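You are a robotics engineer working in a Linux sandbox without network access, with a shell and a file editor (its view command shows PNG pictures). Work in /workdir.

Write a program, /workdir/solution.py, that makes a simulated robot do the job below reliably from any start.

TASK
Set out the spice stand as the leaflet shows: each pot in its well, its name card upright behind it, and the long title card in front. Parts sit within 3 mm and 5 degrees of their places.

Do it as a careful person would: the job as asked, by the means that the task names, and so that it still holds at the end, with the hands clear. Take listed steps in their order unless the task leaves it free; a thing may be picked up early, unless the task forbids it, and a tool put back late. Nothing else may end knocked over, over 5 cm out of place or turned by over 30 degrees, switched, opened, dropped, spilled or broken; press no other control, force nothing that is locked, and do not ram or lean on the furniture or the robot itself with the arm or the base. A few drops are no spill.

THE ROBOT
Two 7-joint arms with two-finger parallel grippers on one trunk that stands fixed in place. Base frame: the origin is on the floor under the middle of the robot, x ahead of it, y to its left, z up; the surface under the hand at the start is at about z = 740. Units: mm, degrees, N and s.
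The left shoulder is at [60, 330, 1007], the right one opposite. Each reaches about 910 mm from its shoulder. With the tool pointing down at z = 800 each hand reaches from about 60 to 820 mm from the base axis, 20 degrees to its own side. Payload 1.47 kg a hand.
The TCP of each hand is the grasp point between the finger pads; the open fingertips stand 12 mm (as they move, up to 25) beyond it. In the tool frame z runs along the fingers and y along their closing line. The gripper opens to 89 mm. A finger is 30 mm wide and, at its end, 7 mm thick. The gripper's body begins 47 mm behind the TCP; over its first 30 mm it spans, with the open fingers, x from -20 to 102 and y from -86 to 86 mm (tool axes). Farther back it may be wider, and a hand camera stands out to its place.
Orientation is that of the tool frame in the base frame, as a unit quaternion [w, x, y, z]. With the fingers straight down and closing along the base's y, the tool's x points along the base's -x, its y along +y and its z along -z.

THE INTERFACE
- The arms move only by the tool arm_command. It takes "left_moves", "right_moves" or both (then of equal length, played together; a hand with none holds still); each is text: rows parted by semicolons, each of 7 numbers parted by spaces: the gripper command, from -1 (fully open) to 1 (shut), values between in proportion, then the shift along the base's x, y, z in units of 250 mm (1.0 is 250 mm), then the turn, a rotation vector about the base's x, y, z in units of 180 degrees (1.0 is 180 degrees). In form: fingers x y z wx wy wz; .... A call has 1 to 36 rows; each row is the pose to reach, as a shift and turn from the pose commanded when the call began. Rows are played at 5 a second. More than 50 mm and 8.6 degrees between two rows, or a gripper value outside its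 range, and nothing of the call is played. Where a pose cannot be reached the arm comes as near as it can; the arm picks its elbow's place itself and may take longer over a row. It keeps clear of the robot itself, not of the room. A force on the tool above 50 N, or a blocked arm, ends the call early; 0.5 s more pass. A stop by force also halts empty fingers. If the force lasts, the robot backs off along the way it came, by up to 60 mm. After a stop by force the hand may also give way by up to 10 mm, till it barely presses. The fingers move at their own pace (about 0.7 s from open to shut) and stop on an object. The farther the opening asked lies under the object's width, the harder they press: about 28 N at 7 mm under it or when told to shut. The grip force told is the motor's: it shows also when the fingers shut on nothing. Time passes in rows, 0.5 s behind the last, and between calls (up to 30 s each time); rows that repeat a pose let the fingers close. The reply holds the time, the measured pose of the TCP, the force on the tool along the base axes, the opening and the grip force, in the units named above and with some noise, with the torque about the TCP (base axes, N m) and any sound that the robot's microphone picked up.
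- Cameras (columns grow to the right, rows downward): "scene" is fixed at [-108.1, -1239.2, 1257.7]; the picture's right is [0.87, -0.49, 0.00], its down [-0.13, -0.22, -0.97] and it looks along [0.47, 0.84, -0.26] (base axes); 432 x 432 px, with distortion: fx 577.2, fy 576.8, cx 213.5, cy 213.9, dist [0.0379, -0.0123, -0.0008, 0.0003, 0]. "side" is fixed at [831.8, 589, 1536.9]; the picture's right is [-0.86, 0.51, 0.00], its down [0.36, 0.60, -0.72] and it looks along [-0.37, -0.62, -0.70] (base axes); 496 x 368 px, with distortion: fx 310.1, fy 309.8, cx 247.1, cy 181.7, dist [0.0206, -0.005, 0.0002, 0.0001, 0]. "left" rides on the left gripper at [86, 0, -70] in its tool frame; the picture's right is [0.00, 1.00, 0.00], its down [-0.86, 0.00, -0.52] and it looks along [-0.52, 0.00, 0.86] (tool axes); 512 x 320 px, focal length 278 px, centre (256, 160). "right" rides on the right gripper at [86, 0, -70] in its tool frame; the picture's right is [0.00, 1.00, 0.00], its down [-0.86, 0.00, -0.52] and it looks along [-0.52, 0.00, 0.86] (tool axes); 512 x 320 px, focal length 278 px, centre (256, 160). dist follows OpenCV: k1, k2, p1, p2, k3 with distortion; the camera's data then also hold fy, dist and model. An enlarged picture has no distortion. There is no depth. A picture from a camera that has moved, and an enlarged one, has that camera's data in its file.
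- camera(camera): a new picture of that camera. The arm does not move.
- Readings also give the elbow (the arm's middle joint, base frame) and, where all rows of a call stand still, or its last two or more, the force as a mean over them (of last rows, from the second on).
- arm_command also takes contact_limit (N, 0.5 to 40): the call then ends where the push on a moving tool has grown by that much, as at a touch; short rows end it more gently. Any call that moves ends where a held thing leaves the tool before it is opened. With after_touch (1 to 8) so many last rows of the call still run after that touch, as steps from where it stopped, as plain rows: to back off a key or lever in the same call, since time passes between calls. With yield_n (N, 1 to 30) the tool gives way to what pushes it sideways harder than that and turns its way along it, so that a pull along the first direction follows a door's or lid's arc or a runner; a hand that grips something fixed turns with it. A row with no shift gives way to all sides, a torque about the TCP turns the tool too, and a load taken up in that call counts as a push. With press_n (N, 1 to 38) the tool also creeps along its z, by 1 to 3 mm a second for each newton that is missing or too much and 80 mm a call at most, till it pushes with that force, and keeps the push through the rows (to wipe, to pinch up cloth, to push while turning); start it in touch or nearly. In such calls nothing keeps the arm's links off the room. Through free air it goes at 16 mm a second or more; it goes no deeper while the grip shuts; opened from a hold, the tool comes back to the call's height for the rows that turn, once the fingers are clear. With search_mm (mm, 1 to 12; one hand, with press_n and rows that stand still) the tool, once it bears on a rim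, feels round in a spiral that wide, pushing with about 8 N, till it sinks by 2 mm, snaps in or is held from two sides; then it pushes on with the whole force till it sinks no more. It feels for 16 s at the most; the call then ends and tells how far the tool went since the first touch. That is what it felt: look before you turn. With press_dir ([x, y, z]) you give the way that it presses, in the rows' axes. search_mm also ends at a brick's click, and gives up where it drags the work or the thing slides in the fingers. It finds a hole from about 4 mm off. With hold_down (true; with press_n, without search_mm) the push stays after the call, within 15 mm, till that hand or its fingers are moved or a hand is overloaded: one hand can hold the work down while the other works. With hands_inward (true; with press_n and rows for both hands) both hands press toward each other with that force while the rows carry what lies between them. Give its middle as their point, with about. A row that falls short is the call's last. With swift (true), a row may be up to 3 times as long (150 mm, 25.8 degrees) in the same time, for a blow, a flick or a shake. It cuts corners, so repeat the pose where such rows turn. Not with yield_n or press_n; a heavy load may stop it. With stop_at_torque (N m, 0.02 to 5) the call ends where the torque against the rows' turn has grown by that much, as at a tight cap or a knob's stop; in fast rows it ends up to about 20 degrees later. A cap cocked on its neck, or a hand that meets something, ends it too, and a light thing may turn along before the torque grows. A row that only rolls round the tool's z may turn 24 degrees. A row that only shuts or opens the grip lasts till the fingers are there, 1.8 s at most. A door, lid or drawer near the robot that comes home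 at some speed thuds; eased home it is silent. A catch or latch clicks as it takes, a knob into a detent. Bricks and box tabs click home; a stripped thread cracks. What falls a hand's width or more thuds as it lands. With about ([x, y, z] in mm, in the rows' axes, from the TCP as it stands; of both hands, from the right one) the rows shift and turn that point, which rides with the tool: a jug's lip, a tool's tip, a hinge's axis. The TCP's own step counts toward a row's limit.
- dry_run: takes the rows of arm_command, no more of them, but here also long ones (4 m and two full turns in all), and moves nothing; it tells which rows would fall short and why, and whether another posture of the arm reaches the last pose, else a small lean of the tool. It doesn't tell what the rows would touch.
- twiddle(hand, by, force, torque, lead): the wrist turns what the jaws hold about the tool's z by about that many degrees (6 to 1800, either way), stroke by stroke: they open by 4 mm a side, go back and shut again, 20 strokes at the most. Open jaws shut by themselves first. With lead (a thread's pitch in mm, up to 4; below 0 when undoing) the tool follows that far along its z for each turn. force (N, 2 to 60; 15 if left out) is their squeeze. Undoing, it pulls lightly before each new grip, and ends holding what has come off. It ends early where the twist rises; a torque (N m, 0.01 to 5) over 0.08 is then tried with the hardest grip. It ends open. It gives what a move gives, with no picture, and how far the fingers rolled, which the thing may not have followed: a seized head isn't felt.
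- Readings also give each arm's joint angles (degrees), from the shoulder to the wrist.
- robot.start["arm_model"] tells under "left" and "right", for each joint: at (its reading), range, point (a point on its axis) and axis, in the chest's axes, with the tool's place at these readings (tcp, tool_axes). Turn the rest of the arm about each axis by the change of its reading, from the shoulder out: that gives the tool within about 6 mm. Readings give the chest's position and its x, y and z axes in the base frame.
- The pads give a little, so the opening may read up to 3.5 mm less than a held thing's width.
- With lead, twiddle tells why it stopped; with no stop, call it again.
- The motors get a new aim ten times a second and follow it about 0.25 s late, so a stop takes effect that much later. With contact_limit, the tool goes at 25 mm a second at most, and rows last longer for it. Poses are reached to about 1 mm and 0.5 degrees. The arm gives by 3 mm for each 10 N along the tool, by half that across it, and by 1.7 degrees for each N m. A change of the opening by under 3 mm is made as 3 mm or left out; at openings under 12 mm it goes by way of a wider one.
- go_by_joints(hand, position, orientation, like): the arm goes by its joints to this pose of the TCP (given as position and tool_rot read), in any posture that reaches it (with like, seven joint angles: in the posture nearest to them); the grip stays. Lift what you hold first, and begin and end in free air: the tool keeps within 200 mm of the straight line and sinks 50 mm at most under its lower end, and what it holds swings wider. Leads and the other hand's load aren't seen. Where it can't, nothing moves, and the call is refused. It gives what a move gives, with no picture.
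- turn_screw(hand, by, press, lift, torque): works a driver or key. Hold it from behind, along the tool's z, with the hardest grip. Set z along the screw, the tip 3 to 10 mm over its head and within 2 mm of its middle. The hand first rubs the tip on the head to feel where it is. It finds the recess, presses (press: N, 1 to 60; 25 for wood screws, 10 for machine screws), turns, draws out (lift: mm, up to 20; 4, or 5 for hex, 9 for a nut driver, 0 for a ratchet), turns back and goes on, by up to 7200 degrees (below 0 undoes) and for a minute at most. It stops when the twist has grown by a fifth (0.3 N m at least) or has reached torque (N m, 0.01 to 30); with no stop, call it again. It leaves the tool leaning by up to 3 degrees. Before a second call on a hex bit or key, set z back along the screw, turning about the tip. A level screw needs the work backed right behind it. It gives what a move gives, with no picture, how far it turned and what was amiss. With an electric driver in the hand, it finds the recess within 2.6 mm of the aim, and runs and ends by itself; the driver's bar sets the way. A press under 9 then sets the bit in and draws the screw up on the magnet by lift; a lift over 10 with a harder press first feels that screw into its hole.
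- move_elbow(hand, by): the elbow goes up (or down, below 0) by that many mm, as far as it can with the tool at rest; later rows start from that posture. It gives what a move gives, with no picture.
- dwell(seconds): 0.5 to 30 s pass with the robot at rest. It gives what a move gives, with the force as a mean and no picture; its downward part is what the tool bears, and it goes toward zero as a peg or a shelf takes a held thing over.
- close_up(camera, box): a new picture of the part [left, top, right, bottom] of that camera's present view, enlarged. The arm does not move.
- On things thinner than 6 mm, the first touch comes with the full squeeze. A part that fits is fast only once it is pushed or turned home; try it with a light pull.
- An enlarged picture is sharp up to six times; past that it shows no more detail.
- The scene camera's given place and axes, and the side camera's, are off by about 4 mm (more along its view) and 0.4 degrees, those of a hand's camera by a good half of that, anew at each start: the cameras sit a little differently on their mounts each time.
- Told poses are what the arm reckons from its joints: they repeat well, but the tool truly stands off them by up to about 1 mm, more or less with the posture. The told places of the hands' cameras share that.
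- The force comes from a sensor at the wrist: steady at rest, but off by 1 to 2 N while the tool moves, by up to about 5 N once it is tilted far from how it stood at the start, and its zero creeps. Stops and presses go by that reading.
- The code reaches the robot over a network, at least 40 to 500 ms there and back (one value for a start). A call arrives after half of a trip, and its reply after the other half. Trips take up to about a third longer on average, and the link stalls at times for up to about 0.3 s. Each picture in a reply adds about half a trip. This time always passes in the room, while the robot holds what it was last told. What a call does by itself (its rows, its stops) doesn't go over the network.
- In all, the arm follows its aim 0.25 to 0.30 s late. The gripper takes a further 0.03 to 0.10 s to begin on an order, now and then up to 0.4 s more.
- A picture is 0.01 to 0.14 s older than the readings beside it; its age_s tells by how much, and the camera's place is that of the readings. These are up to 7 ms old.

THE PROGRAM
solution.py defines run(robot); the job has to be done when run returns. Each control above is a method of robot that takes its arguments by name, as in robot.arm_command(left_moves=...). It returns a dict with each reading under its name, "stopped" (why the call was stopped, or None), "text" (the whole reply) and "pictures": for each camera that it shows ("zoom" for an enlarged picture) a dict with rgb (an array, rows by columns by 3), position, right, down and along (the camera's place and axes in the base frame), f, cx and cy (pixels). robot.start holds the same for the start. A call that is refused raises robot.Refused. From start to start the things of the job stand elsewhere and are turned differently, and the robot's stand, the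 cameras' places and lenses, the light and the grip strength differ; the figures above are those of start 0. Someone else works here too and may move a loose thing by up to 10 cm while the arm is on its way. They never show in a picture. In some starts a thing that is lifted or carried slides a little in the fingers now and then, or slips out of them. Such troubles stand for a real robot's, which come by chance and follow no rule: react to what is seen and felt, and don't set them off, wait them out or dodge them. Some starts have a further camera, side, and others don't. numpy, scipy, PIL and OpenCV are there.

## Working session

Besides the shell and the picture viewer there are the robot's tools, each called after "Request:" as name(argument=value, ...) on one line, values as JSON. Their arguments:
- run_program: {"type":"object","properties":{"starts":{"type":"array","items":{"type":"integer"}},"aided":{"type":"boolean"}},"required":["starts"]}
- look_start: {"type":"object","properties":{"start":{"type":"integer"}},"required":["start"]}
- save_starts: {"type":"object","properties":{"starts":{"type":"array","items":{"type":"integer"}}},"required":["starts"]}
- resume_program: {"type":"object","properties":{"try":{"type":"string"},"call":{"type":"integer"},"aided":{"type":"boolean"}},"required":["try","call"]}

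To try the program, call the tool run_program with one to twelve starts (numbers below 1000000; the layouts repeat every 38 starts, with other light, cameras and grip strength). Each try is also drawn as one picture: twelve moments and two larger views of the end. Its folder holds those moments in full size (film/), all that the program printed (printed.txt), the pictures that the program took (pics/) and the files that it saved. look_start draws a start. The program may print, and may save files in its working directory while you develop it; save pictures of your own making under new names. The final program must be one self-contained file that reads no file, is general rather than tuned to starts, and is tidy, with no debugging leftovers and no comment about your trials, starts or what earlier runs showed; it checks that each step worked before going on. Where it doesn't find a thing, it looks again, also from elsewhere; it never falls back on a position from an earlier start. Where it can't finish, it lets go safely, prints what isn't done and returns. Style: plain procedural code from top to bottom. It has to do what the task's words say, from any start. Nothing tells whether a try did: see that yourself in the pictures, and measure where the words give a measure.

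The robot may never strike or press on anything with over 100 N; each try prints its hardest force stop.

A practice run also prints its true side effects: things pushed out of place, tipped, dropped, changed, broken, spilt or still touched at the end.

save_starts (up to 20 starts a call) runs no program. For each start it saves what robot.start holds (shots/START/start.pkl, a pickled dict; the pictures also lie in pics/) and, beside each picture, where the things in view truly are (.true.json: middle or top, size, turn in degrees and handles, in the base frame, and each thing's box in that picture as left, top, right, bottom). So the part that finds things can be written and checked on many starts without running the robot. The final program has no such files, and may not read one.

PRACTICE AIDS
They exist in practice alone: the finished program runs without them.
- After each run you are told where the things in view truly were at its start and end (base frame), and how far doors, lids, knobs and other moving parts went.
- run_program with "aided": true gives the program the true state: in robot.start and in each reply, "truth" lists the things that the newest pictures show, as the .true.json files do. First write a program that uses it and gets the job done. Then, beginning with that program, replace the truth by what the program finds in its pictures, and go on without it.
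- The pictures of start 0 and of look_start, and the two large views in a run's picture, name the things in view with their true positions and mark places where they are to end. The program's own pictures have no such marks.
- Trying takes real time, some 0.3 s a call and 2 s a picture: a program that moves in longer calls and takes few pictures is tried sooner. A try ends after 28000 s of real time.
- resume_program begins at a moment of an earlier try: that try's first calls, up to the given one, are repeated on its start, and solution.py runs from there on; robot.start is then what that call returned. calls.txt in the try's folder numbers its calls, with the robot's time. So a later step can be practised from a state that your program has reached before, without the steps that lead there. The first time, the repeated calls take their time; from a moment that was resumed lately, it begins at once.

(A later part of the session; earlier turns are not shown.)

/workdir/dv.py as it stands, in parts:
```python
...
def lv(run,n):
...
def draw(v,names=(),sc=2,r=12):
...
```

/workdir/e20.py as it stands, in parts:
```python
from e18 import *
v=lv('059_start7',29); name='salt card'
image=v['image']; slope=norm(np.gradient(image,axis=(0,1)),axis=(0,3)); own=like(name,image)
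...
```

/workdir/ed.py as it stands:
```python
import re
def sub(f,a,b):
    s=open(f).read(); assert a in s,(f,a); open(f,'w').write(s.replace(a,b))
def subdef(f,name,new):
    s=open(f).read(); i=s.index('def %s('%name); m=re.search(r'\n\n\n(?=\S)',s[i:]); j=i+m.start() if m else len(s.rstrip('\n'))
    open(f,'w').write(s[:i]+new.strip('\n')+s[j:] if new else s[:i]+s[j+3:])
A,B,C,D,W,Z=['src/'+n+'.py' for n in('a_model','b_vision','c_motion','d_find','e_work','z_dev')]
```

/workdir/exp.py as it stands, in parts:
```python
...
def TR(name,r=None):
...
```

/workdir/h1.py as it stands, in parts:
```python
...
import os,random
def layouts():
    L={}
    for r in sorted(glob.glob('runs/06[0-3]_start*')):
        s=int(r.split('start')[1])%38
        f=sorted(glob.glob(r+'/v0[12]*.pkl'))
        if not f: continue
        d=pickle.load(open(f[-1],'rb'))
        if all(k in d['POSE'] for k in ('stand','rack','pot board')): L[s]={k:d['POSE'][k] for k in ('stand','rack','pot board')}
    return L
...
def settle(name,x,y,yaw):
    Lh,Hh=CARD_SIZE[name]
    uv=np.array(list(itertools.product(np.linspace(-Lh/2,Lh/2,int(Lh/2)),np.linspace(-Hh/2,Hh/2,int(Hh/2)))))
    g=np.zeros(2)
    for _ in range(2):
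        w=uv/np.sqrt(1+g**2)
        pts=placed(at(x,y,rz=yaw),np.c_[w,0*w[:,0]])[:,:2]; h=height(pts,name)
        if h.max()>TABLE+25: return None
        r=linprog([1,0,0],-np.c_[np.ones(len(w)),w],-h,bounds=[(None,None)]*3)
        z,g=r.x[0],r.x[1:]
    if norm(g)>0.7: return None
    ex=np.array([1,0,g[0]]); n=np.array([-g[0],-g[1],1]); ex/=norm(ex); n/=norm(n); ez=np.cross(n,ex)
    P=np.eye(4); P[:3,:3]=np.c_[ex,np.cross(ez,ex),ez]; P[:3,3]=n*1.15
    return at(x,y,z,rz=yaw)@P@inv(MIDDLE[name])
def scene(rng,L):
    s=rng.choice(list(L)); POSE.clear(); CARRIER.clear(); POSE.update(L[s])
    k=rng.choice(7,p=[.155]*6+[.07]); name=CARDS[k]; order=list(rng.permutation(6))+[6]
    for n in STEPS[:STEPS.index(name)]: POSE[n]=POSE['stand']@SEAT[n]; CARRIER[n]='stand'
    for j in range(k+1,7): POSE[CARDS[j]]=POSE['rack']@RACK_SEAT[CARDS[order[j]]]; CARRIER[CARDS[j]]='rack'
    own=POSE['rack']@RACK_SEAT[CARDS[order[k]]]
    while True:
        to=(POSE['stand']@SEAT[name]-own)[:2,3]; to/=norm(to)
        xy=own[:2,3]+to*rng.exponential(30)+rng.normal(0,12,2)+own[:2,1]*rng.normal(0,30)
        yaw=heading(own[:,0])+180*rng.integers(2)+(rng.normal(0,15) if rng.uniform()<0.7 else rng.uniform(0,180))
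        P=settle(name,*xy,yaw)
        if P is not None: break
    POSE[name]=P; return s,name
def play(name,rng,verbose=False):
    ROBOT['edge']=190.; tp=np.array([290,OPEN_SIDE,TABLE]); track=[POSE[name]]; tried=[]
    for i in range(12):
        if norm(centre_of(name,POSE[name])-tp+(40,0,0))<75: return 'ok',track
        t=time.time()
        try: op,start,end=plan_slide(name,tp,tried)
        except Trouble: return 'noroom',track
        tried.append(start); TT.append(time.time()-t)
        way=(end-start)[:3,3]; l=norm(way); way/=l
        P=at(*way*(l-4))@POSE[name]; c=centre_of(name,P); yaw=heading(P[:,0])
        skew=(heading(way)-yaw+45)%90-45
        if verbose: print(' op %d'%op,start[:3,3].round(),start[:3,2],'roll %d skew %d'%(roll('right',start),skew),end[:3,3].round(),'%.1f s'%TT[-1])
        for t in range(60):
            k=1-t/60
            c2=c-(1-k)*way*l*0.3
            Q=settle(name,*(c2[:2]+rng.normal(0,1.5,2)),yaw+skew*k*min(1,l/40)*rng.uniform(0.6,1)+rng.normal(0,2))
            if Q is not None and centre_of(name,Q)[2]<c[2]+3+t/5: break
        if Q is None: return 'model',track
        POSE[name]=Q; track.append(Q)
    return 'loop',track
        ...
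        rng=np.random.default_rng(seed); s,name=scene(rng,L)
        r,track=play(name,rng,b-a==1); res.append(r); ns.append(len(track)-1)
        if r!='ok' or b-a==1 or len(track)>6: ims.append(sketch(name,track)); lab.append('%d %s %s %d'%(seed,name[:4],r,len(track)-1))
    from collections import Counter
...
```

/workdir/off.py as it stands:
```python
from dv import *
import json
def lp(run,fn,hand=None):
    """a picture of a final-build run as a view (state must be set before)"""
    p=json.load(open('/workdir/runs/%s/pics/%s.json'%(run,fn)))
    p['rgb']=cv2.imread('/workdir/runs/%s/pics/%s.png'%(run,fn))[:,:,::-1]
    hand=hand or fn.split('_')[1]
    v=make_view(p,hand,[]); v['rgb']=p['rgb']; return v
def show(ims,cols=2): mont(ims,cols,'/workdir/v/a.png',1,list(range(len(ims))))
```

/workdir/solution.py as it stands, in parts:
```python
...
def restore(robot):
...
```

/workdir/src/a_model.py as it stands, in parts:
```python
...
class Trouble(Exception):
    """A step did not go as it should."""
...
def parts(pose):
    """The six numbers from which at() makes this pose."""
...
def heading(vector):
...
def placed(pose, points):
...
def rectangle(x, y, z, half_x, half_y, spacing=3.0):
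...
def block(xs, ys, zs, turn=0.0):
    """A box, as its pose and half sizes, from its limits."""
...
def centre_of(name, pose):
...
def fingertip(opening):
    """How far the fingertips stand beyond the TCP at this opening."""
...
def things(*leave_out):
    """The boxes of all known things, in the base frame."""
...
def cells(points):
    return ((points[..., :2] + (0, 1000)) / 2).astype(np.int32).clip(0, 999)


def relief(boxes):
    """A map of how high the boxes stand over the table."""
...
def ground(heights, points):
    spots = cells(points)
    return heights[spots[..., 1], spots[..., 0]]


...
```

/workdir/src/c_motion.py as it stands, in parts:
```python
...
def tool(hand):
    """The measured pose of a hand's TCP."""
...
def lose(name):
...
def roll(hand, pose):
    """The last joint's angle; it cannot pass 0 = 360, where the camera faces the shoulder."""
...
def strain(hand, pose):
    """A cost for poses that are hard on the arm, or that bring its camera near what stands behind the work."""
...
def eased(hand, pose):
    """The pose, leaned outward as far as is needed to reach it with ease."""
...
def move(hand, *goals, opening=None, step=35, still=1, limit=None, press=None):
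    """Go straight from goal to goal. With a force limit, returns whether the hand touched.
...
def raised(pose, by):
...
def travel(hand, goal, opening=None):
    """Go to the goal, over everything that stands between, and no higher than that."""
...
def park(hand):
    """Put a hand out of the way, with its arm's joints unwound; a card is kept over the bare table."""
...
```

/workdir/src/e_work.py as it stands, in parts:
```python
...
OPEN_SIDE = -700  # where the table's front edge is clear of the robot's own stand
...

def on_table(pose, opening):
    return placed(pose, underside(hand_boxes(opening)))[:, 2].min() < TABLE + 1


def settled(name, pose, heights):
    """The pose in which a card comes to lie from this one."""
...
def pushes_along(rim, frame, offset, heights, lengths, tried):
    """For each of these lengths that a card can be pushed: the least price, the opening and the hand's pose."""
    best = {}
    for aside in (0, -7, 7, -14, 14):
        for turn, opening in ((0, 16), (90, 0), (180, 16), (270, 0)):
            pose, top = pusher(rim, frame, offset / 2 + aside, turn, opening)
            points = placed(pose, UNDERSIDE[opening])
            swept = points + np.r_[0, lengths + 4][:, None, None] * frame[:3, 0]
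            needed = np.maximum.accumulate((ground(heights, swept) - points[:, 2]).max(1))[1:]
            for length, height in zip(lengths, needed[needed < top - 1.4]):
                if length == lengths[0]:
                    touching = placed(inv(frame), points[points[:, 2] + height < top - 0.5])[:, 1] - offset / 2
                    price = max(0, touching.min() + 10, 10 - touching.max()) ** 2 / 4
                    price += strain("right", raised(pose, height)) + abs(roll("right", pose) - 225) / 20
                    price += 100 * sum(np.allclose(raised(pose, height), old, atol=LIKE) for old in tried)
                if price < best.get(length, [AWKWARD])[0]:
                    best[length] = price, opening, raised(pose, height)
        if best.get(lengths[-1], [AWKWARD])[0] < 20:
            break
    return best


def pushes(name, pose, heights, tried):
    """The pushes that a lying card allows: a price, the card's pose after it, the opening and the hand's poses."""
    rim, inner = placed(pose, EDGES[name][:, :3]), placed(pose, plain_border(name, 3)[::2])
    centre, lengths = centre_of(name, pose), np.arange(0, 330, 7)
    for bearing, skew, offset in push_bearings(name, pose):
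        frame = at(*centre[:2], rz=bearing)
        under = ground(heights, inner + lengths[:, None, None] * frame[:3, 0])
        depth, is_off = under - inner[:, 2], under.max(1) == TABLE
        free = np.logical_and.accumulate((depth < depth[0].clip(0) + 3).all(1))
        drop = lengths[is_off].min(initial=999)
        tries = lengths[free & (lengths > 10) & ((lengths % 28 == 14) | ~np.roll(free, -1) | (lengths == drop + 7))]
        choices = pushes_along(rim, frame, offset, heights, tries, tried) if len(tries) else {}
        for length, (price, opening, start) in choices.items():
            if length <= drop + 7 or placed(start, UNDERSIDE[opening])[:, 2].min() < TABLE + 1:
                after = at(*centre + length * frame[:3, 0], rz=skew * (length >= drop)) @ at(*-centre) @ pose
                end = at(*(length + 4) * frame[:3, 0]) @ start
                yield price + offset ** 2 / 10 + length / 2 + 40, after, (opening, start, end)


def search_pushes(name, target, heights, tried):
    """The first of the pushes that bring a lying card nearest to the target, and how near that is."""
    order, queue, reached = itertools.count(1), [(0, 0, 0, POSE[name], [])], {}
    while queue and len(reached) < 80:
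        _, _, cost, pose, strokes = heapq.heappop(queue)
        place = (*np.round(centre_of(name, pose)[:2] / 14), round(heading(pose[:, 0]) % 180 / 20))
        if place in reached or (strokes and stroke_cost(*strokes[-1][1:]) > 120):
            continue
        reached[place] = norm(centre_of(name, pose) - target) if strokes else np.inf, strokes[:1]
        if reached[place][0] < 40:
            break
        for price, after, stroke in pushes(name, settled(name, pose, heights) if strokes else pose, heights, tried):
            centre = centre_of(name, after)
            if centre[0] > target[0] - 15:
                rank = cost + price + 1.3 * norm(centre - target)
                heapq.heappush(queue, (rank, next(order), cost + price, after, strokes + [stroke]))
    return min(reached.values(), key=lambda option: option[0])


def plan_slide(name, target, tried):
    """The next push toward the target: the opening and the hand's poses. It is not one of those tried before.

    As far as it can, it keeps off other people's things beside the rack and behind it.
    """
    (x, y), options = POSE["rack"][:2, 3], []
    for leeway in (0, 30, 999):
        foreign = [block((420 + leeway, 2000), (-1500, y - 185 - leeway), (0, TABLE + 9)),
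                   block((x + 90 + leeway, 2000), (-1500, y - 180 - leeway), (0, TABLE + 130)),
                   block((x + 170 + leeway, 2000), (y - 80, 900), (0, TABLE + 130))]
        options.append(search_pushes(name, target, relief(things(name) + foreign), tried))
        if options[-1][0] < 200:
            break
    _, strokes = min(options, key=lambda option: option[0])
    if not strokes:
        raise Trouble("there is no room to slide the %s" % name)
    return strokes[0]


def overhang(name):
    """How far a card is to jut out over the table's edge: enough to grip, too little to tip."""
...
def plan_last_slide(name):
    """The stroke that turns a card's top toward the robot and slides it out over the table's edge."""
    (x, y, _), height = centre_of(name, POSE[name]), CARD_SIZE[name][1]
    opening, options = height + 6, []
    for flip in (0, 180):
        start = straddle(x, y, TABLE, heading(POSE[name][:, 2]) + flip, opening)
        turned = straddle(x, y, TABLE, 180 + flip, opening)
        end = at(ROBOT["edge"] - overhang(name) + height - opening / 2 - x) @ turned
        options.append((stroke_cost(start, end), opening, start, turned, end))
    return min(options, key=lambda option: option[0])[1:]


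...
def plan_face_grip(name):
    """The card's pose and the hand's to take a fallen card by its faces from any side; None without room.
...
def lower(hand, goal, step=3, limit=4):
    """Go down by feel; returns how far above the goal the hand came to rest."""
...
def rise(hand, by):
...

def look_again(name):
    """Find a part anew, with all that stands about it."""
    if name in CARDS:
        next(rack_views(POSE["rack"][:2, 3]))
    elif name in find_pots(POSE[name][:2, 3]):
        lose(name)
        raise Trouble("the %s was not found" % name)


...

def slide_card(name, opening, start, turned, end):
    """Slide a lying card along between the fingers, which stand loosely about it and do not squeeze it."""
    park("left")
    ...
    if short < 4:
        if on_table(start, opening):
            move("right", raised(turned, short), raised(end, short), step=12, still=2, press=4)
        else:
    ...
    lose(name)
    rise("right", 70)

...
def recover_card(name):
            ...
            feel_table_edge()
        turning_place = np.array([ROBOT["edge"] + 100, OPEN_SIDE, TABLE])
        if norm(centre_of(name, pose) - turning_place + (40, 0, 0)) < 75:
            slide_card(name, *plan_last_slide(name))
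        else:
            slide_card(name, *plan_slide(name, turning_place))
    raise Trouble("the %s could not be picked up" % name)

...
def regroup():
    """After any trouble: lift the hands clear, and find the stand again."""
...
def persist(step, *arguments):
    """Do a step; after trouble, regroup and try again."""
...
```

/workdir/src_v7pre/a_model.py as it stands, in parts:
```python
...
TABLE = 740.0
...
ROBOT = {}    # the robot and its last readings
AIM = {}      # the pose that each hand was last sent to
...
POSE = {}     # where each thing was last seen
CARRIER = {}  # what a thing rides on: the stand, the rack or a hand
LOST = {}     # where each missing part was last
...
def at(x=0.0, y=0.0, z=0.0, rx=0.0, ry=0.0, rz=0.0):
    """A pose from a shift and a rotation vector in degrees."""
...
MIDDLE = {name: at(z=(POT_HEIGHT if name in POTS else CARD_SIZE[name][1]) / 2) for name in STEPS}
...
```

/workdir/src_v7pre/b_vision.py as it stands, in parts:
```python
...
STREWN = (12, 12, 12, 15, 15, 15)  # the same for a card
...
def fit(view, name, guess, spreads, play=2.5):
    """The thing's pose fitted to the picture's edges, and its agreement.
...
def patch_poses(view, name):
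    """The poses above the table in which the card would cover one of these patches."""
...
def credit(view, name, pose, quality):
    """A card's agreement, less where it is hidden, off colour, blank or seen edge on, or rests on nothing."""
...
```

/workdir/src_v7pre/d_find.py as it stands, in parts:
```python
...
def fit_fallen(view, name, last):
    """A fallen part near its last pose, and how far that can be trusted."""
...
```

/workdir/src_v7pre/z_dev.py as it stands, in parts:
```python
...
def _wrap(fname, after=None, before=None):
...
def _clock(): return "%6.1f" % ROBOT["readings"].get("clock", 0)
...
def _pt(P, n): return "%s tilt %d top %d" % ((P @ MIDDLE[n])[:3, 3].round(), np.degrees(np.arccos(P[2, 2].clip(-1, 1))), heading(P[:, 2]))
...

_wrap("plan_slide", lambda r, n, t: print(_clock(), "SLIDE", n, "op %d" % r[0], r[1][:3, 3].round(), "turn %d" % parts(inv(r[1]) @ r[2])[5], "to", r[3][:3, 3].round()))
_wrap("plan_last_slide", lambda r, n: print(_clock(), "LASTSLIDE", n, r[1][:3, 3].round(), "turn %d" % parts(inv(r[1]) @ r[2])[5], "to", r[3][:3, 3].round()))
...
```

View /workdir/v/a.png

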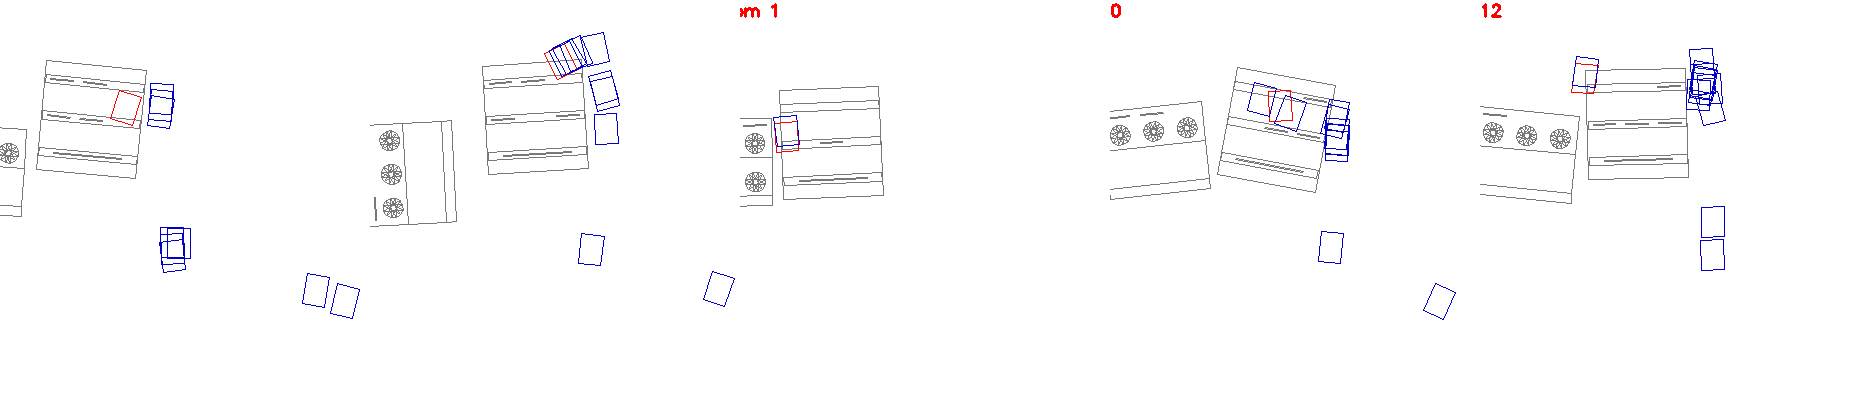

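```bash
cd /workdir; cat > p20.py <<'EOF'
from ed import *
subdef(W,'plan_slide','''
def plan_slide(name, target, tried):
    """The next push toward the target: the opening and the hand's poses. It is not one of those tried before.

    As far as it can, it keeps off other people's things beside the rack and behind it.
    """
    frame, options = at(*POSE["rack"][:3, 3], rz=(heading(POSE["rack"][:, 0]) + 45) % 90 - 45), []
    for leeway in (0, 30, 999):
        foreign = [block((leeway - 170, 2000), (-1500, -195 - leeway), (0, 9)),
                   block((leeway + 100, 2000), (-1500, -195 - leeway), (0, 130)),
                   block((leeway + 175, 2000), (-70, 900), (0, 130))]
        heights = relief(things(name) + [(frame @ pose, half) for pose, half in foreign])
        options.append(search_pushes(name, target, heights, tried))
        if options[-1][0] < 200:
            break
    _, strokes = min(options, key=lambda option: option[0])
    if not strokes:
        raise Trouble("there is no room to slide the %s" % name)
    return strokes[0]
''')
sub(W,'''                after = at(*centre + length * frame[:3, 0], rz=skew * (length >= drop)) @ at(*-centre) @ pose
''','''                turn = skew * min(1, length / 50) * (length >= drop)
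                after = at(*centre + length * frame[:3, 0], rz=turn) @ at(*-centre) @ pose
''')
sub(W,'length / 2 + 40, after','length / 3 + 90, after')
sub(W,'1.3 * norm(centre - target)','norm(centre - target)')
sub(W,'len(reached) < 80','len(reached) < 150')
sub(W,'lengths = centre_of(name, pose), np.arange(0, 330, 7)','lengths = centre_of(name, pose), np.arange(0, 400, 7)')
sub(A,'''    return ((points[..., :2] + (0, 1000)) / 2).astype(np.int32).clip(0, 999)''','''    return ((points[..., :2] + (0, 1000)) / 2).astype(np.int32)''')
sub(A,'''    spots = cells(points)
''','''    spots = cells(points).clip(0, len(heights) - 1)
''')
EOF
python3 p20.py; (OMP_NUM_THREADS=1 timeout 570 python3 h1.py 0 30 a & OMP_NUM_THREADS=1 timeout 570 python3 h1.py 40 70 b; wait)
```

```text
38 Counter({'ok': 29, 'noroom': 1}) strokes Counter({3: 17, 4: 6, 6: 3, 5: 2, 7: 1}) 107 s
['40 turm noroom 1', '42 suma ok 6', '44 pepp ok 6', '51 pepp ok 6', '56 salt ok 7'] plan time mean 0.9 max 12.9
38 Counter({'ok': 30}) strokes Counter({3: 16, 4: 7, 5: 3, 6: 2, 9: 1, 10: 1}) 128 s
['9 pepp ok 9', '17 pepp ok 10', '24 suma ok 6', '27 suma ok 6'] plan time mean 1.0 max 8.9
```

```bash
cd /workdir; cat > p21.py <<'EOF'
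from ed import *
subdef(W,'slide_card','''
def slide_card(name, opening, start, *goals):
    """Slide a lying card along with the side of a finger, and without ever squeezing it."""
    park("left")
    travel("right", eased("right", raised(start, 50)), opening)
    short = max(-1, lower("right", raised(start, -4), 4, 3) - 4)
    if short < 4:
        if on_table(start, opening):
            move("right", *(raised(pose, short) for pose in goals), step=12, still=2, press=4)
        else:
            move("right", *(raised(pose, short + 1) for pose in (start, *goals)), step=5, still=2, limit=3)
        POSE[name] = tool("right") @ inv(raised(start, short)) @ POSE[name]
        way = (goals[-1] - start)[:2, 3]
        move("right", at(*-2.5 * way / norm(way), 3) @ AIM["right"], still=0)
    lose(name)
    rise("right", 70)
''')
sub(W,'''    look_again(name)
    for _ in range(14):
''','''    look_again(name)
    tried = []
    for _ in range(20):
''')
sub(W,'''        turning_place = np.array([ROBOT["edge"] + 100, OPEN_SIDE, TABLE])
        if norm(centre_of(name, pose) - turning_place + (40, 0, 0)) < 75:
            slide_card(name, *plan_last_slide(name))
        else:
            slide_card(name, *plan_slide(name, turning_place))
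''','''        turning_place = np.array([ROBOT["edge"] + 90, OPEN_SIDE, TABLE])
        if norm(centre_of(name, pose) - turning_place + (30, 0, 0)) < 75:
            stroke = plan_last_slide(name)
        else:
            stroke = plan_slide(name, turning_place, tried)
        tried.append(stroke[1])
        slide_card(name, *stroke)
''')
sub(W,'placed(start, UNDERSIDE[opening])[:, 2].min() < TABLE + 1:','on_table(start, opening):')
subdef(W,'on_table','''
def on_table(pose, opening):
    """Whether the hand's fingertips are down on the table."""
    return placed(pose, rectangle(0, 0, fingertip(opening), 16, opening / 2 + 8, 99)[:, :3])[:, 2].min() < TABLE + 1
''')
sub(Z,'''_wrap("plan_slide", lambda r, n, t: print(_clock(), "SLIDE", n, "op %d" % r[0], r[1][:3, 3].round(), "turn %d" % parts(inv(r[1]) @ r[2])[5], "to", r[3][:3, 3].round()))''',
'''_wrap("plan_slide", lambda r, n, *t: print(_clock(), "SLIDE", n, _pt(POSE[n], n), "op %d" % r[0], r[1][:3, 3].round(), r[1][:3, 2], "roll %d" % roll("right", r[1]), "by", (r[2] - r[1])[:2, 3].round()))''')
EOF
python3 p21.py; cat > x16.py <<'EOF'
def run(robot):
    restore(robot); ROBOT["home"]=POSE["stand"]; CARRIER.pop(N,None); POSE.pop(N,None)
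    LOST[N]=at(*TR(N,robot.camera(camera="right"))["centre"],rz=-90)@inv(MIDDLE[N])
    regroup()
    persist(set_part,N)
    print("done",TR(N))
EOF
(echo 'N="paprika card"'; cat x16.py) > x.py; python3 exp.py 067_start430 42 x.py dev; grep -n close_up runs/066_start434/calls.txt | tail -22 | tr '\n' ' '
```

```text
92:92 202.2 s close_up 113:113 244.5 s close_up 133:133 276.6 s close_up 205:205 400.5 s close_up 225:225 433.6 s close_up 251:251 481.6 s close_up 254:254 495.4 s close_up 274:274 544.6 s close_up 276:276 549.4 s close_up 291:291 599.3 s close_up 293:293 604.4 s close_up 299:299 624.2 s close_up 302:302 637.2 s close_up 311:311 664.1 s close_up 314:314 677.1 s close_up 
```

Request:
resume_program(try="066_start430", call=251, aided=true)

```text
start 430: the program ran to its end; ended at 537 s after 1 calls; force stops 0; side effects: none; picture: runs/069_start430/film.png
truly, at the start (base frame, mm): spice stand middle [655.0, -37.0, 768.0], turned -85.0 degrees; paprika pot middle [665.0, 163.0, 771.0], turned -81.0 degrees; paprika name card middle [730.0, -388.0, 785.0], turned -101.0 degrees; turmeric pot middle [573.0, 231.0, 771.0], turned -81.0 degrees; turmeric name card middle [756.0, -246.0, 785.0], turned -101.0 degrees; oregano pot middle [744.0, 175.0, 771.0], turned -81.0 degrees; oregano name card middle [678.0, -232.0, 785.0], turned -101.0 degrees; salt pot middle [652.0, 244.0, 771.0], turned -81.0 degrees; salt name card middle [651.0, -373.0, 785.0], turned -101.0 degrees; pepper pot middle [586.0, 150.0, 771.0], turned -81.0 degrees; pepper name card middle [743.0, -317.0, 785.0], turned -101.0 degrees; sumac pot middle [744.0, 265.0, 771.0], turned -31.0 degrees; sumac name card middle [665.0, -302.0, 785.0], turned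 -101.0 degrees; long title card middle [586.0, -288.0, 771.0], turned -101.0 degrees; grey pot board middle [658.0, 203.0, 746.0], turned -81.0 degrees; red lead middle [606.0, -560.0, 743.0]
truly, at the end (base frame, mm): spice stand middle [618.0, -37.0, 768.0], turned -83.0 degrees; paprika pot middle [568.0, 31.0, 776.0], turned -97.0 degrees; paprika name card middle [684.0, -329.0, 762.0], turned -88.0 degrees; turmeric pot middle [576.0, -42.0, 776.0], turned -104.0 degrees; turmeric name card middle [756.0, -246.0, 785.0], turned -101.0 degrees; oregano pot middle [584.0, -115.0, 776.0], turned -105.0 degrees; oregano name card middle [678.0, -232.0, 785.0], turned -101.0 degrees; salt pot middle [652.0, 40.0, 802.0], turned -94.0 degrees; salt name card middle [690.0, 45.0, 816.0], turned -83.0 degrees; pepper pot middle [659.0, -33.0, 802.0], turned -115.0 degrees; pepper name card middle [699.0, -28.0, 816.0], turned -83.0 degrees; sumac pot middle [668.0, -106.0, 802.0], turned -94.0 degrees; sumac name card middle [707.0, -102.0, 816.0], turned -83.0 degrees; long title card middle [586.0, -288.0, 771.0], turned -101.0 degrees; grey card board middle [664.0, -302.0, 752.0], turned -101.0 degrees; red plug middle [715.0, -523.0, 747.0], turned -90.0 degrees
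    if before: before(*a, **k)
               ~~~~~~^^^^^^^^^
  File "solution.py", line 1955, in <lambda>
    _wrap("regroup", None, lambda: print(_clock(), "REGROUP", ROBOT["readings"]["stopped"], "lost", {k: v[:3, 3].round() for k, v in LOST.items()}, ROBOT["readings"]["text"].split("right_elbow")[1].split("chest position")[0][25:].replace("\n", " ")))
                                                                                                                                                    ~~~~~~~~~~~~~~~~~~~~~~~~~~~~~~~~~~~~~~~~~~~~~~^^^
IndexError: list index out of range
```

```bash
cd /workdir; sed -i 's/    regroup()/    ROBOT["readings"]=robot.dwell(seconds=0.5); regroup()/' x16.py; (echo 'N="paprika card"'; cat x16.py) > x.py; python3 exp.py 067_start430 42 x.py dev
```

```text
(no output)
```

Request:
resume_program(try="066_start430", call=251, aided=true)

```text
start 430: the program ran to its end; ended at 878 s after 111 calls; force stops 0; side effects: none; picture: runs/070_start430/film.png
truly, at the start (base frame, mm): spice stand middle [655.0, -37.0, 768.0], turned -85.0 degrees; paprika pot middle [665.0, 163.0, 771.0], turned -81.0 degrees; paprika name card middle [730.0, -388.0, 785.0], turned -101.0 degrees; turmeric pot middle [573.0, 231.0, 771.0], turned -81.0 degrees; turmeric name card middle [756.0, -246.0, 785.0], turned -101.0 degrees; oregano pot middle [744.0, 175.0, 771.0], turned -81.0 degrees; oregano name card middle [678.0, -232.0, 785.0], turned -101.0 degrees; salt pot middle [652.0, 244.0, 771.0], turned -81.0 degrees; salt name card middle [651.0, -373.0, 785.0], turned -101.0 degrees; pepper pot middle [586.0, 150.0, 771.0], turned -81.0 degrees; pepper name card middle [743.0, -317.0, 785.0], turned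 -101.0 degrees; sumac pot middle [744.0, 265.0, 771.0], turned -31.0 degrees; sumac name card middle [665.0, -302.0, 785.0], turned -101.0 degrees; long title card middle [586.0, -288.0, 771.0], turned -101.0 degrees; grey pot board middle [658.0, 203.0, 746.0], turned -81.0 degrees; red lead middle [606.0, -560.0, 743.0]
truly, at the end (base frame, mm): spice stand middle [618.0, -37.0, 768.0], turned -83.0 degrees; paprika pot middle [568.0, 31.0, 776.0], turned -97.0 degrees; paprika name card middle [606.0, 36.0, 790.0], turned -84.0 degrees; turmeric pot middle [576.0, -42.0, 776.0], turned -104.0 degrees; turmeric name card middle [756.0, -246.0, 785.0], turned -101.0 degrees; oregano pot middle [584.0, -115.0, 776.0], turned -105.0 degrees; oregano name card middle [678.0, -232.0, 785.0], turned -101.0 degrees; salt pot middle [652.0, 40.0, 802.0], turned -94.0 degrees; salt name card middle [690.0, 45.0, 816.0], turned -83.0 degrees; pepper pot middle [659.0, -33.0, 802.0], turned -115.0 degrees; pepper name card middle [699.0, -28.0, 816.0], turned -83.0 degrees; sumac pot middle [668.0, -106.0, 802.0], turned -94.0 degrees; sumac name card middle [707.0, -102.0, 816.0], turned -83.0 degrees; long title card middle [586.0, -288.0, 771.0], turned -101.0 degrees; grey pot board middle [658.0, 203.0, 746.0], turned -81.0 degrees; spice stand leaflet middle [923.0, -13.0, 873.0], turned -92.0 degrees
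done {'name': 'paprika name card', 'centre': [606.0, 36.0, 790.0], 'size': [50.0, 2.0, 66.0], 'yaw': -84.0, 'tilt': 0, 'foot_top_z': [757.0, 823.0]}
```

```bash
cd /workdir; d=$(ls -d runs/*_start430 | tail -1); grep -E "SLIDE|FACEGRIP|EDGE|lower|RECOV|Trouble|SITS|TUMBLED" $d/log.txt | cut -c1-190; (echo 'N="oregano card"'; cat x16.py) > x.py; python3 exp.py 067_start434 59 x.py dev
```

```text
 553.7 TUMBLED v3 paprika card [ 684. -331.  761.] tilt 77 top -177 q 0.94 True TRUE [684.0, -329.0, 762.0] 77
 560.0 TUMBLED v4 paprika card [ 684. -331.  760.] tilt 77 top -177 q 0.93 True TRUE [684.0, -329.0, 762.0] 77
 577.8   lower short -0.4
 590.9 EDGE 246.1
 590.9 SLIDE paprika card [ 684. -331.  761.] tilt 77 top -177 op 16 [ 689. -284.  788.] [-0. -0. -1.] roll 257 by [ -19. -129.]
 604.2   lower short 4.1
 612.0 TUMBLED v5 paprika card [ 690. -339.  760.] tilt 80 top -171 q 0.92 True TRUE [690.0, -338.0, 761.0] 79
 625.6 TUMBLED v6 paprika card [ 689. -339.  761.] tilt 79 top -172 q 0.91 True TRUE [690.0, -338.0, 761.0] 79
 625.6 SLIDE paprika card [ 690. -339.  760.] tilt 80 top -171 op 16 [ 703. -289.  776.] [-0. -0. -1.] roll 254 by [ -26. -120.]
 644.6   lower short 3.9
 657.3 TUMBLED v7 paprika card [ 678. -448.  731.] tilt 95 top 172 q 0.62 True TRUE [675.0, -442.0, 741.0] 90
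 665.1 TUMBLED v8 paprika card [ 674. -443.  741.] tilt 90 top 170 q 0.87 True TRUE [675.0, -442.0, 741.0] 90
 665.1 SLIDE paprika card [ 674. -443.  741.] tilt 90 top 170 op 0 [ 723. -451.  764.] [-0. -0. -1.] roll 270 by [-239.   40.]
 676.6   lower short 3.2
 689.3 TUMBLED v9 paprika card [ 530. -417.  741.] tilt 96 top 167 q 0.38 True TRUE [532.0, -416.0, 741.0] 90
 694.1 TUMBLED v10 paprika card [ 532. -412.  734.] tilt 89 top 169 q 0.66 True TRUE [532.0, -416.0, 741.0] 90
 703.8 TUMBLED v11 paprika card [ 531. -417.  741.] tilt 90 top 169 q 0.98 True TRUE [532.0, -416.0, 741.0] 90
 703.8 SLIDE paprika card [ 531. -417.  741.] tilt 90 top 169 op 0 [ 582. -427.  764.] [-0. -0. -1.] roll 280 by [-102.    1.]
 714.3   lower short 3.5
 724.8 TUMBLED v12 paprika card [ 463. -415.  741.] tilt 90 top 172 q 0.98 True TRUE [464.0, -415.0, 741.0] 90
 730.5 TUMBLED v13 paprika card [ 463. -415.  741.] tilt 89 top 173 q 0.99 True TRUE [464.0, -415.0, 741.0] 90
 730.5 SLIDE paprika card [ 463. -415.  741.] tilt 89 top 173 op 0 [ 518. -415.  764.] [ 0. -0. -1.] roll 293 by [-99. -23.]
 746.0   lower short 3.3
 757.0 TUMBLED v14 paprika card [ 392. -432.  741.] tilt 90 top 179 q 0.98 True TRUE [393.0, -432.0, 741.0] 90
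 762.4 TUMBLED v15 paprika card [ 393. -431.  741.] tilt 89 top 179 q 0.99 True TRUE [393.0, -432.0, 741.0] 90
 762.4 SLIDE paprika card [ 393. -431.  741.] tilt 89 top 179 op 16 [ 399. -385.  764.] [-0. -0. -1.] roll 268 by [ -50. -265.]
 776.5   lower short 4.7
 787.1 TUMBLED v16 paprika card [ 346. -692.  741.] tilt 90 top 170 q 0.98 True TRUE [347.0, -692.0, 741.0] 90
 792.1 TUMBLED v17 paprika card [ 346. -692.  741.] tilt 89 top 169 q 0.97 True TRUE [347.0, -692.0, 741.0] 90
 792.1 LASTSLIDE paprika card [ 346. -692.  758.] turn -9 to [ 252. -692.  758.]
 804.9   lower short 3.4
 816.2 TUMBLED v18 paprika card [ 254. -697.  741.] tilt 90 top -178 q 0.99 True TRUE [256.0, -697.0, 741.0] 90
 822.1 TUMBLED v19 paprika card [ 254. -697.  741.] tilt 90 top -179 q 0.98 True TRUE [256.0, -697.0, 741.0] 90
 822.1 FACEGRIP [ 213. -722.  741.] [0.85 0.52 0.  ] [-0.52  0.85 -0.01] in card [24.  0. 74.] [-0.5  -0.   -0.87] seat 0
 842.4   lower short -0.1
 853.8 RECOVERED paprika card right
 869.9   lower short 0.2
 877.9 SITS v22 paprika card right [ 0.4 -0.2  0.   0.1  0.1  0. ] TRUE tilt 0
```

Request:
resume_program(try="066_start434", call=276, aided=true)

```text
start 434: the program ran to its end; ended at 806 s after 87 calls; force stops 0; side effects: none; picture: runs/071_start434/film.png
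truly, at the start (base frame, mm): spice stand middle [600.0, 78.0, 768.0], turned -88.0 degrees; paprika pot middle [629.0, 263.0, 771.0], turned -90.0 degrees; paprika name card middle [708.0, -291.0, 785.0], turned -85.0 degrees; turmeric pot middle [549.0, 346.0, 771.0], turned -90.0 degrees; turmeric name card middle [695.0, -147.0, 785.0], turned -85.0 degrees; oregano pot middle [692.0, 283.0, 771.0], turned -87.0 degrees; oregano name card middle [615.0, -155.0, 785.0], turned -85.0 degrees; salt pot middle [629.0, 345.0, 771.0], turned -90.0 degrees; salt name card middle [628.0, -298.0, 785.0], turned -85.0 degrees; pepper pot middle [549.0, 264.0, 771.0], turned -90.0 degrees; pepper name card middle [701.0, -219.0, 785.0], turned -85.0 degrees; sumac pot middle [709.0, 345.0, 771.0], turned -90.0 degrees; sumac name card middle [621.0, -226.0, 785.0], turned -85.0 degrees; long title card middle [542.0, -234.0, 771.0], turned -85.0 degrees; blue lead middle [556.0, -610.0, 743.0]; yellow lead middle [556.0, -760.0, 743.0]
truly, at the end (base frame, mm): spice stand middle [584.0, 76.0, 768.0], turned -88.0 degrees; paprika pot middle [538.0, 148.0, 776.0], turned -99.0 degrees; paprika name card middle [577.0, 149.0, 790.0], turned -88.0 degrees; turmeric pot middle [541.0, 74.0, 776.0], turned -118.0 degrees; turmeric name card middle [580.0, 76.0, 790.0], turned -88.0 degrees; oregano pot middle [543.0, 0.0, 776.0], turned -105.0 degrees; oregano name card middle [582.0, 1.0, 790.0], turned -88.0 degrees; salt pot middle [624.0, 151.0, 802.0], turned -103.0 degrees; salt name card middle [662.0, 153.0, 816.0], turned -88.0 degrees; pepper pot middle [626.0, 76.0, 802.0], turned -109.0 degrees; pepper name card middle [664.0, 78.0, 816.0], turned -88.0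 degrees; sumac pot middle [628.0, 3.0, 802.0], turned -118.0 degrees; sumac name card middle [667.0, 4.0, 816.0], turned -88.0 degrees; long title card middle [542.0, -234.0, 771.0], turned -85.0 degrees; grey card board middle [621.0, -226.0, 752.0], turned -85.0 degrees; spice stand leaflet middle [874.0, 1.0, 873.0], turned -92.0 degrees
done {'name': 'oregano name card', 'centre': [582.0, 1.0, 790.0], 'size': [50.0, 2.0, 66.0], 'yaw': -88.0, 'tilt': 0, 'foot_top_z': [757.0, 823.0]}
```

```bash
cd /workdir; d=$(ls -d runs/*_start434 | tail -1); grep -E "SLIDE|FACEGRIP|EDGE|lower|RECOV|Trouble|SITS|TUMBLED" $d/log.txt | cut -c1-190
```

```text
 570.5 TUMBLED v3 oregano card [ 648. -154.  760.] tilt 100 top -9 q 0.94 True TRUE [646.0, -152.0, 761.0] 101
 583.7 TUMBLED v4 oregano card [ 647. -151.  759.] tilt 100 top -10 q 0.91 True TRUE [646.0, -152.0, 761.0] 101
 596.6   lower short -0.2
 605.3 EDGE 196.9
 605.3 SLIDE oregano card [ 648. -154.  760.] tilt 100 top -9 op 16 [ 647. -106.  776.] [ 0. -0. -1.] roll 254 by [  20. -220.]
 618.3   lower short 4.9
 635.4 TUMBLED v5 oregano card [ 668. -361.  740.] tilt 89 top 9 q 0.93 True TRUE [668.0, -360.0, 741.0] 90
 642.5 TUMBLED v6 oregano card [ 668. -361.  741.] tilt 90 top 9 q 0.87 True TRUE [668.0, -360.0, 741.0] 90
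 642.5 SLIDE oregano card [ 668. -361.  740.] tilt 89 top 9 op 0 [ 717. -353.  764.] [ 0. -0. -1.] roll 281 by [-349.  -61.]
 653.8   lower short 4.4
 668.3 TUMBLED v7 oregano card [ 326. -413.  741.] tilt 89 top 9 q 0.98 True TRUE [327.0, -412.0, 741.0] 90
 675.2 TUMBLED v8 oregano card [ 327. -413.  741.] tilt 89 top 9 q 0.97 True TRUE [327.0, -412.0, 741.0] 90
 675.2 SLIDE oregano card [ 326. -413.  741.] tilt 89 top 9 op 16 [ 338. -362.  764.] [-0. -0. -1.] roll 266 by [ -52. -293.]
 688.5   lower short 4.7
 700.0 TUMBLED v9 oregano card [ 271. -694.  741.] tilt 90 top -10 q 0.98 True TRUE [271.0, -694.0, 741.0] 90
 713.2 TUMBLED v10 oregano card [ 272. -694.  741.] tilt 90 top -10 q 0.98 True TRUE [271.0, -694.0, 741.0] 90
 713.2 LASTSLIDE oregano card [ 271. -694.  758.] turn 169 to [ 202. -694.  758.]
 731.3   lower short 4.1
 749.2 TUMBLED v11 oregano card [ 210. -729.  741.] tilt 89 top -153 q 0.97 True TRUE [211.0, -729.0, 741.0] 90
 754.3 TUMBLED v12 oregano card [ 210. -729.  741.] tilt 89 top -153 q 0.97 True TRUE [211.0, -729.0, 741.0] 90
 754.3 FACEGRIP [ 162. -726.  741.] [ 1.   -0.06 -0.  ] [-0.06 -1.    0.02] in card [24.  0. 74.] [-0.5   0.   -0.87] seat 0
 768.8   lower short 0.6
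 777.5 RECOVERED oregano card right
 797.9   lower short 0.5
 806.1 SITS v17 oregano card right [ 0.  -0.4  0.  -0.1  0.  -0. ] TRUE tilt 0
```

```bash
cd /workdir; cat > p22.py <<'EOF'
from ed import *
sub(W,'''                    price += strain("right", raised(pose, height)) + abs(roll("right", pose) - 225) / 20
''','''                    price += 90 * (opening == 0 and top < height + 5)  # a finger's back rides over a low edge
                    price += strain("right", raised(pose, height)) + abs(roll("right", pose) - 225) / 20
''')
sub(W,'''    """The stroke that turns a card's top toward the robot and slides it out over the table's edge."""''',
'''    """The stroke that turns a card's top toward the robot and, unless that is far, slides it over the table's edge."""''')
sub(W,'''        end = at(ROBOT["edge"] - overhang(name) + height - opening / 2 - x) @ turned
''','''        out = ROBOT["edge"] - overhang(name) + height - opening / 2 - x
        end = at(out if POSE[name][0, 2] < -0.87 else -5) @ turned
''')
EOF
python3 p22.py; sed -i 's/if h.max()>TABLE+25: return None/if h.max()>TABLE+(25 if not FAR else 83) or any(clearance(np.c_[pts,np.full(len(pts),POSE[c][2,3]+20)],[(POSE[c]@BOXES[c][0][0],BOXES[c][0][1])])<0.5 for c in CARDS if c in POSE and c!=name): return None/; s/xy=own\[:2,3\]+to\*rng.exponential(30)/xy=own[:2,3]+to*(rng.exponential(30) if not FAR else rng.uniform(0.2,1.05)*dist)/; s/to\/=norm(to)/dist=norm(to); to\/=dist/; s/^def layouts/FAR=int(os.environ.get("FAR",0))\ndef layouts/' h1.py
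python3 - <<'EOF'
s=open('/workdir/h1.py').read()
s=s.replace("        t=time.time()\n","        if i==0 or centre_of(name,POSE[name])[2]>TABLE+25:\n            if centre_of(name,POSE[name])[2]>TABLE+25 and plan_face_grip(name): return 'face',track\n        t=time.time()\n")
s=s.replace("if r!='ok' or b-a==1 or len(track)>6","if r not in('ok','face') or b-a==1 or len(track)>8")
open('/workdir/h1.py','w').write(s)
EOF
(OMP_NUM_THREADS=1 timeout 570 python3 h1.py 100 190 a & FAR=1 OMP_NUM_THREADS=1 timeout 570 python3 h1.py 200 250 b; wait)
```

```text
(no output)
```

```bash
cd /workdir; python3 - <<'EOF'
s=open('/workdir/h1.py').read()
s=s.replace("        r,track=play(name,rng,b-a==1); res.append(r)","        t1=time.time(); r,track=play(name,rng,b-a==1); print(seed,name,r,len(track)-1,'%.0f s'%(time.time()-t1),placed(inv(POSE['rack']),centre_of(name,track[0])).round(),placed(inv(POSE['stand']),centre_of(name,track[0])).round(),flush=True); res.append(r)")
open('/workdir/h1.py','w').write(s)
EOF
(OMP_NUM_THREADS=1 python3 h1.py 100 190 a > h_a.txt 2>&1; FAR=1 OMP_NUM_THREADS=1 python3 h1.py 200 250 b > h_b.txt 2>&1) > /dev/null 2>&1 &
cat > o4.py <<'EOF'
from off import *
print([f.split('/')[-1] for f in sorted(glob.glob('runs/066_start431/pics/1[0-4]*.png'))])
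v=lv('067_start431',18); name='salt card'; POSE.pop(name,None); CARRIER.pop(name,None)
true=at(650,-195,752,rz=-87); ims=[]
for fn in ('115_right','118_zoom','122_zoom','126_zoom'):
    try: v=lp('066_start431',fn,'right')
    except Exception as e: print(e); continue
    p,q=fit(v,name,true,STREWN); print(fn,'true fit',centre_of(name,p),q,credit(v,name,p,q))
    pose,q=fit_fallen(v,name,at(628,-160,752,rz=-87)); print('   found',centre_of(name,pose),q)
    print('   patches',[round(norm(centre_of(name,P)-centre_of(name,true))) for P in patch_poses(v,name)])
    ims.append(draw(v,[(name,p)],1.5))
show(ims)
EOF
OMP_NUM_THREADS=1 python3 o4.py
```

```text
['112_left.png', '116_right.png', '118_zoom.png', '122_zoom.png', '126_zoom.png', '128_right.png', '131_zoom.png', '135_zoom.png', '139_zoom.png', '141_right.png', '145_zoom.png', '149_zoom.png']
[Errno 2] No such file or directory: '/workdir/runs/066_start431/pics/115_right.json'
118_zoom true fit [ 645.29 -189.69  788.39] 0.8663209080696106 0.691258626165106
   found [ 655.57 -234.8   782.91] 0.2623752379554442
   patches [400, 390, 99, 56, 169, 120, 86, 162, 158, 174, 171, 164, 176, 75, 182, 160, 178, 175, 108, 105, 189, 174, 268, 125, 128, 114, 115, 158, 146, 78, 166, 168, 82, 141, 136, 166, 143, 143, 166, 165, 151, 150, 103, 103, 23, 24, 92, 86, 167, 148, 137, 135, 135, 134, 161, 138, 106, 161, 446, 102, 141, 139, 64, 180, 157, 206, 203, 115, 110, 250, 229, 126, 164, 156, 137, 138, 74, 165, 89, 77, 123, 125, 116, 116, 151, 144, 167, 142, 143, 167, 166, 170, 209, 209, 200, 182, 174, 348, 342, 447, 147, 143, 134, 133, 178, 150, 210, 202, 137, 177, 148]
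122_zoom true fit [ 649.2  -194.69  784.42] 0.8569301962852478 0.654494568545588
   found [ 583.33 -125.73  777.03] 0.31468783713798953
   patches [315, 155, 149, 214, 202, 131, 116, 92, 96, 211, 140, 131, 89, 299, 102, 99, 142, 137, 190, 190, 146, 112, 85, 91, 152, 227, 221, 131, 132, 132, 51, 51, 153, 103, 90, 124, 192, 104, 91, 180, 165, 235, 321, 161, 158, 233, 231, 324, 280, 263, 100, 100, 50, 50, 177, 165, 267, 258, 170, 230, 197, 99, 102, 129, 111, 119, 110, 170, 86, 77, 103, 146, 138, 160, 149, 100, 93, 95, 124, 100, 107, 108, 81, 82, 82, 84, 98, 161, 156, 103, 85, 91, 107, 103, 108, 102, 90, 237, 324, 176, 159, 242, 319, 13, 325, 309, 332, 291, 283]
126_zoom true fit [ 649.18 -195.42  784.67] 0.8564622402191162 0.4497926324044245
   found [ 663.77 -154.01  759.21] 0.37285488859891697
   patches [281, 73, 76, 87, 154, 152, 165, 162, 155, 154, 172, 170, 85, 130, 50, 44, 48, 126, 114, 120, 111, 154, 152, 170, 167, 126, 123, 124, 107, 107, 154, 152, 169, 166, 127, 123, 125, 107, 108, 175, 96, 96, 180, 179, 75, 124, 56, 36, 150, 49, 60, 62, 61, 61, 156, 154, 175, 173, 105, 56, 48, 125, 176, 166, 127, 124, 111, 154, 152, 171, 168, 128, 194, 102, 102, 60, 60, 168, 145, 143, 60, 63, 61, 60]
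```

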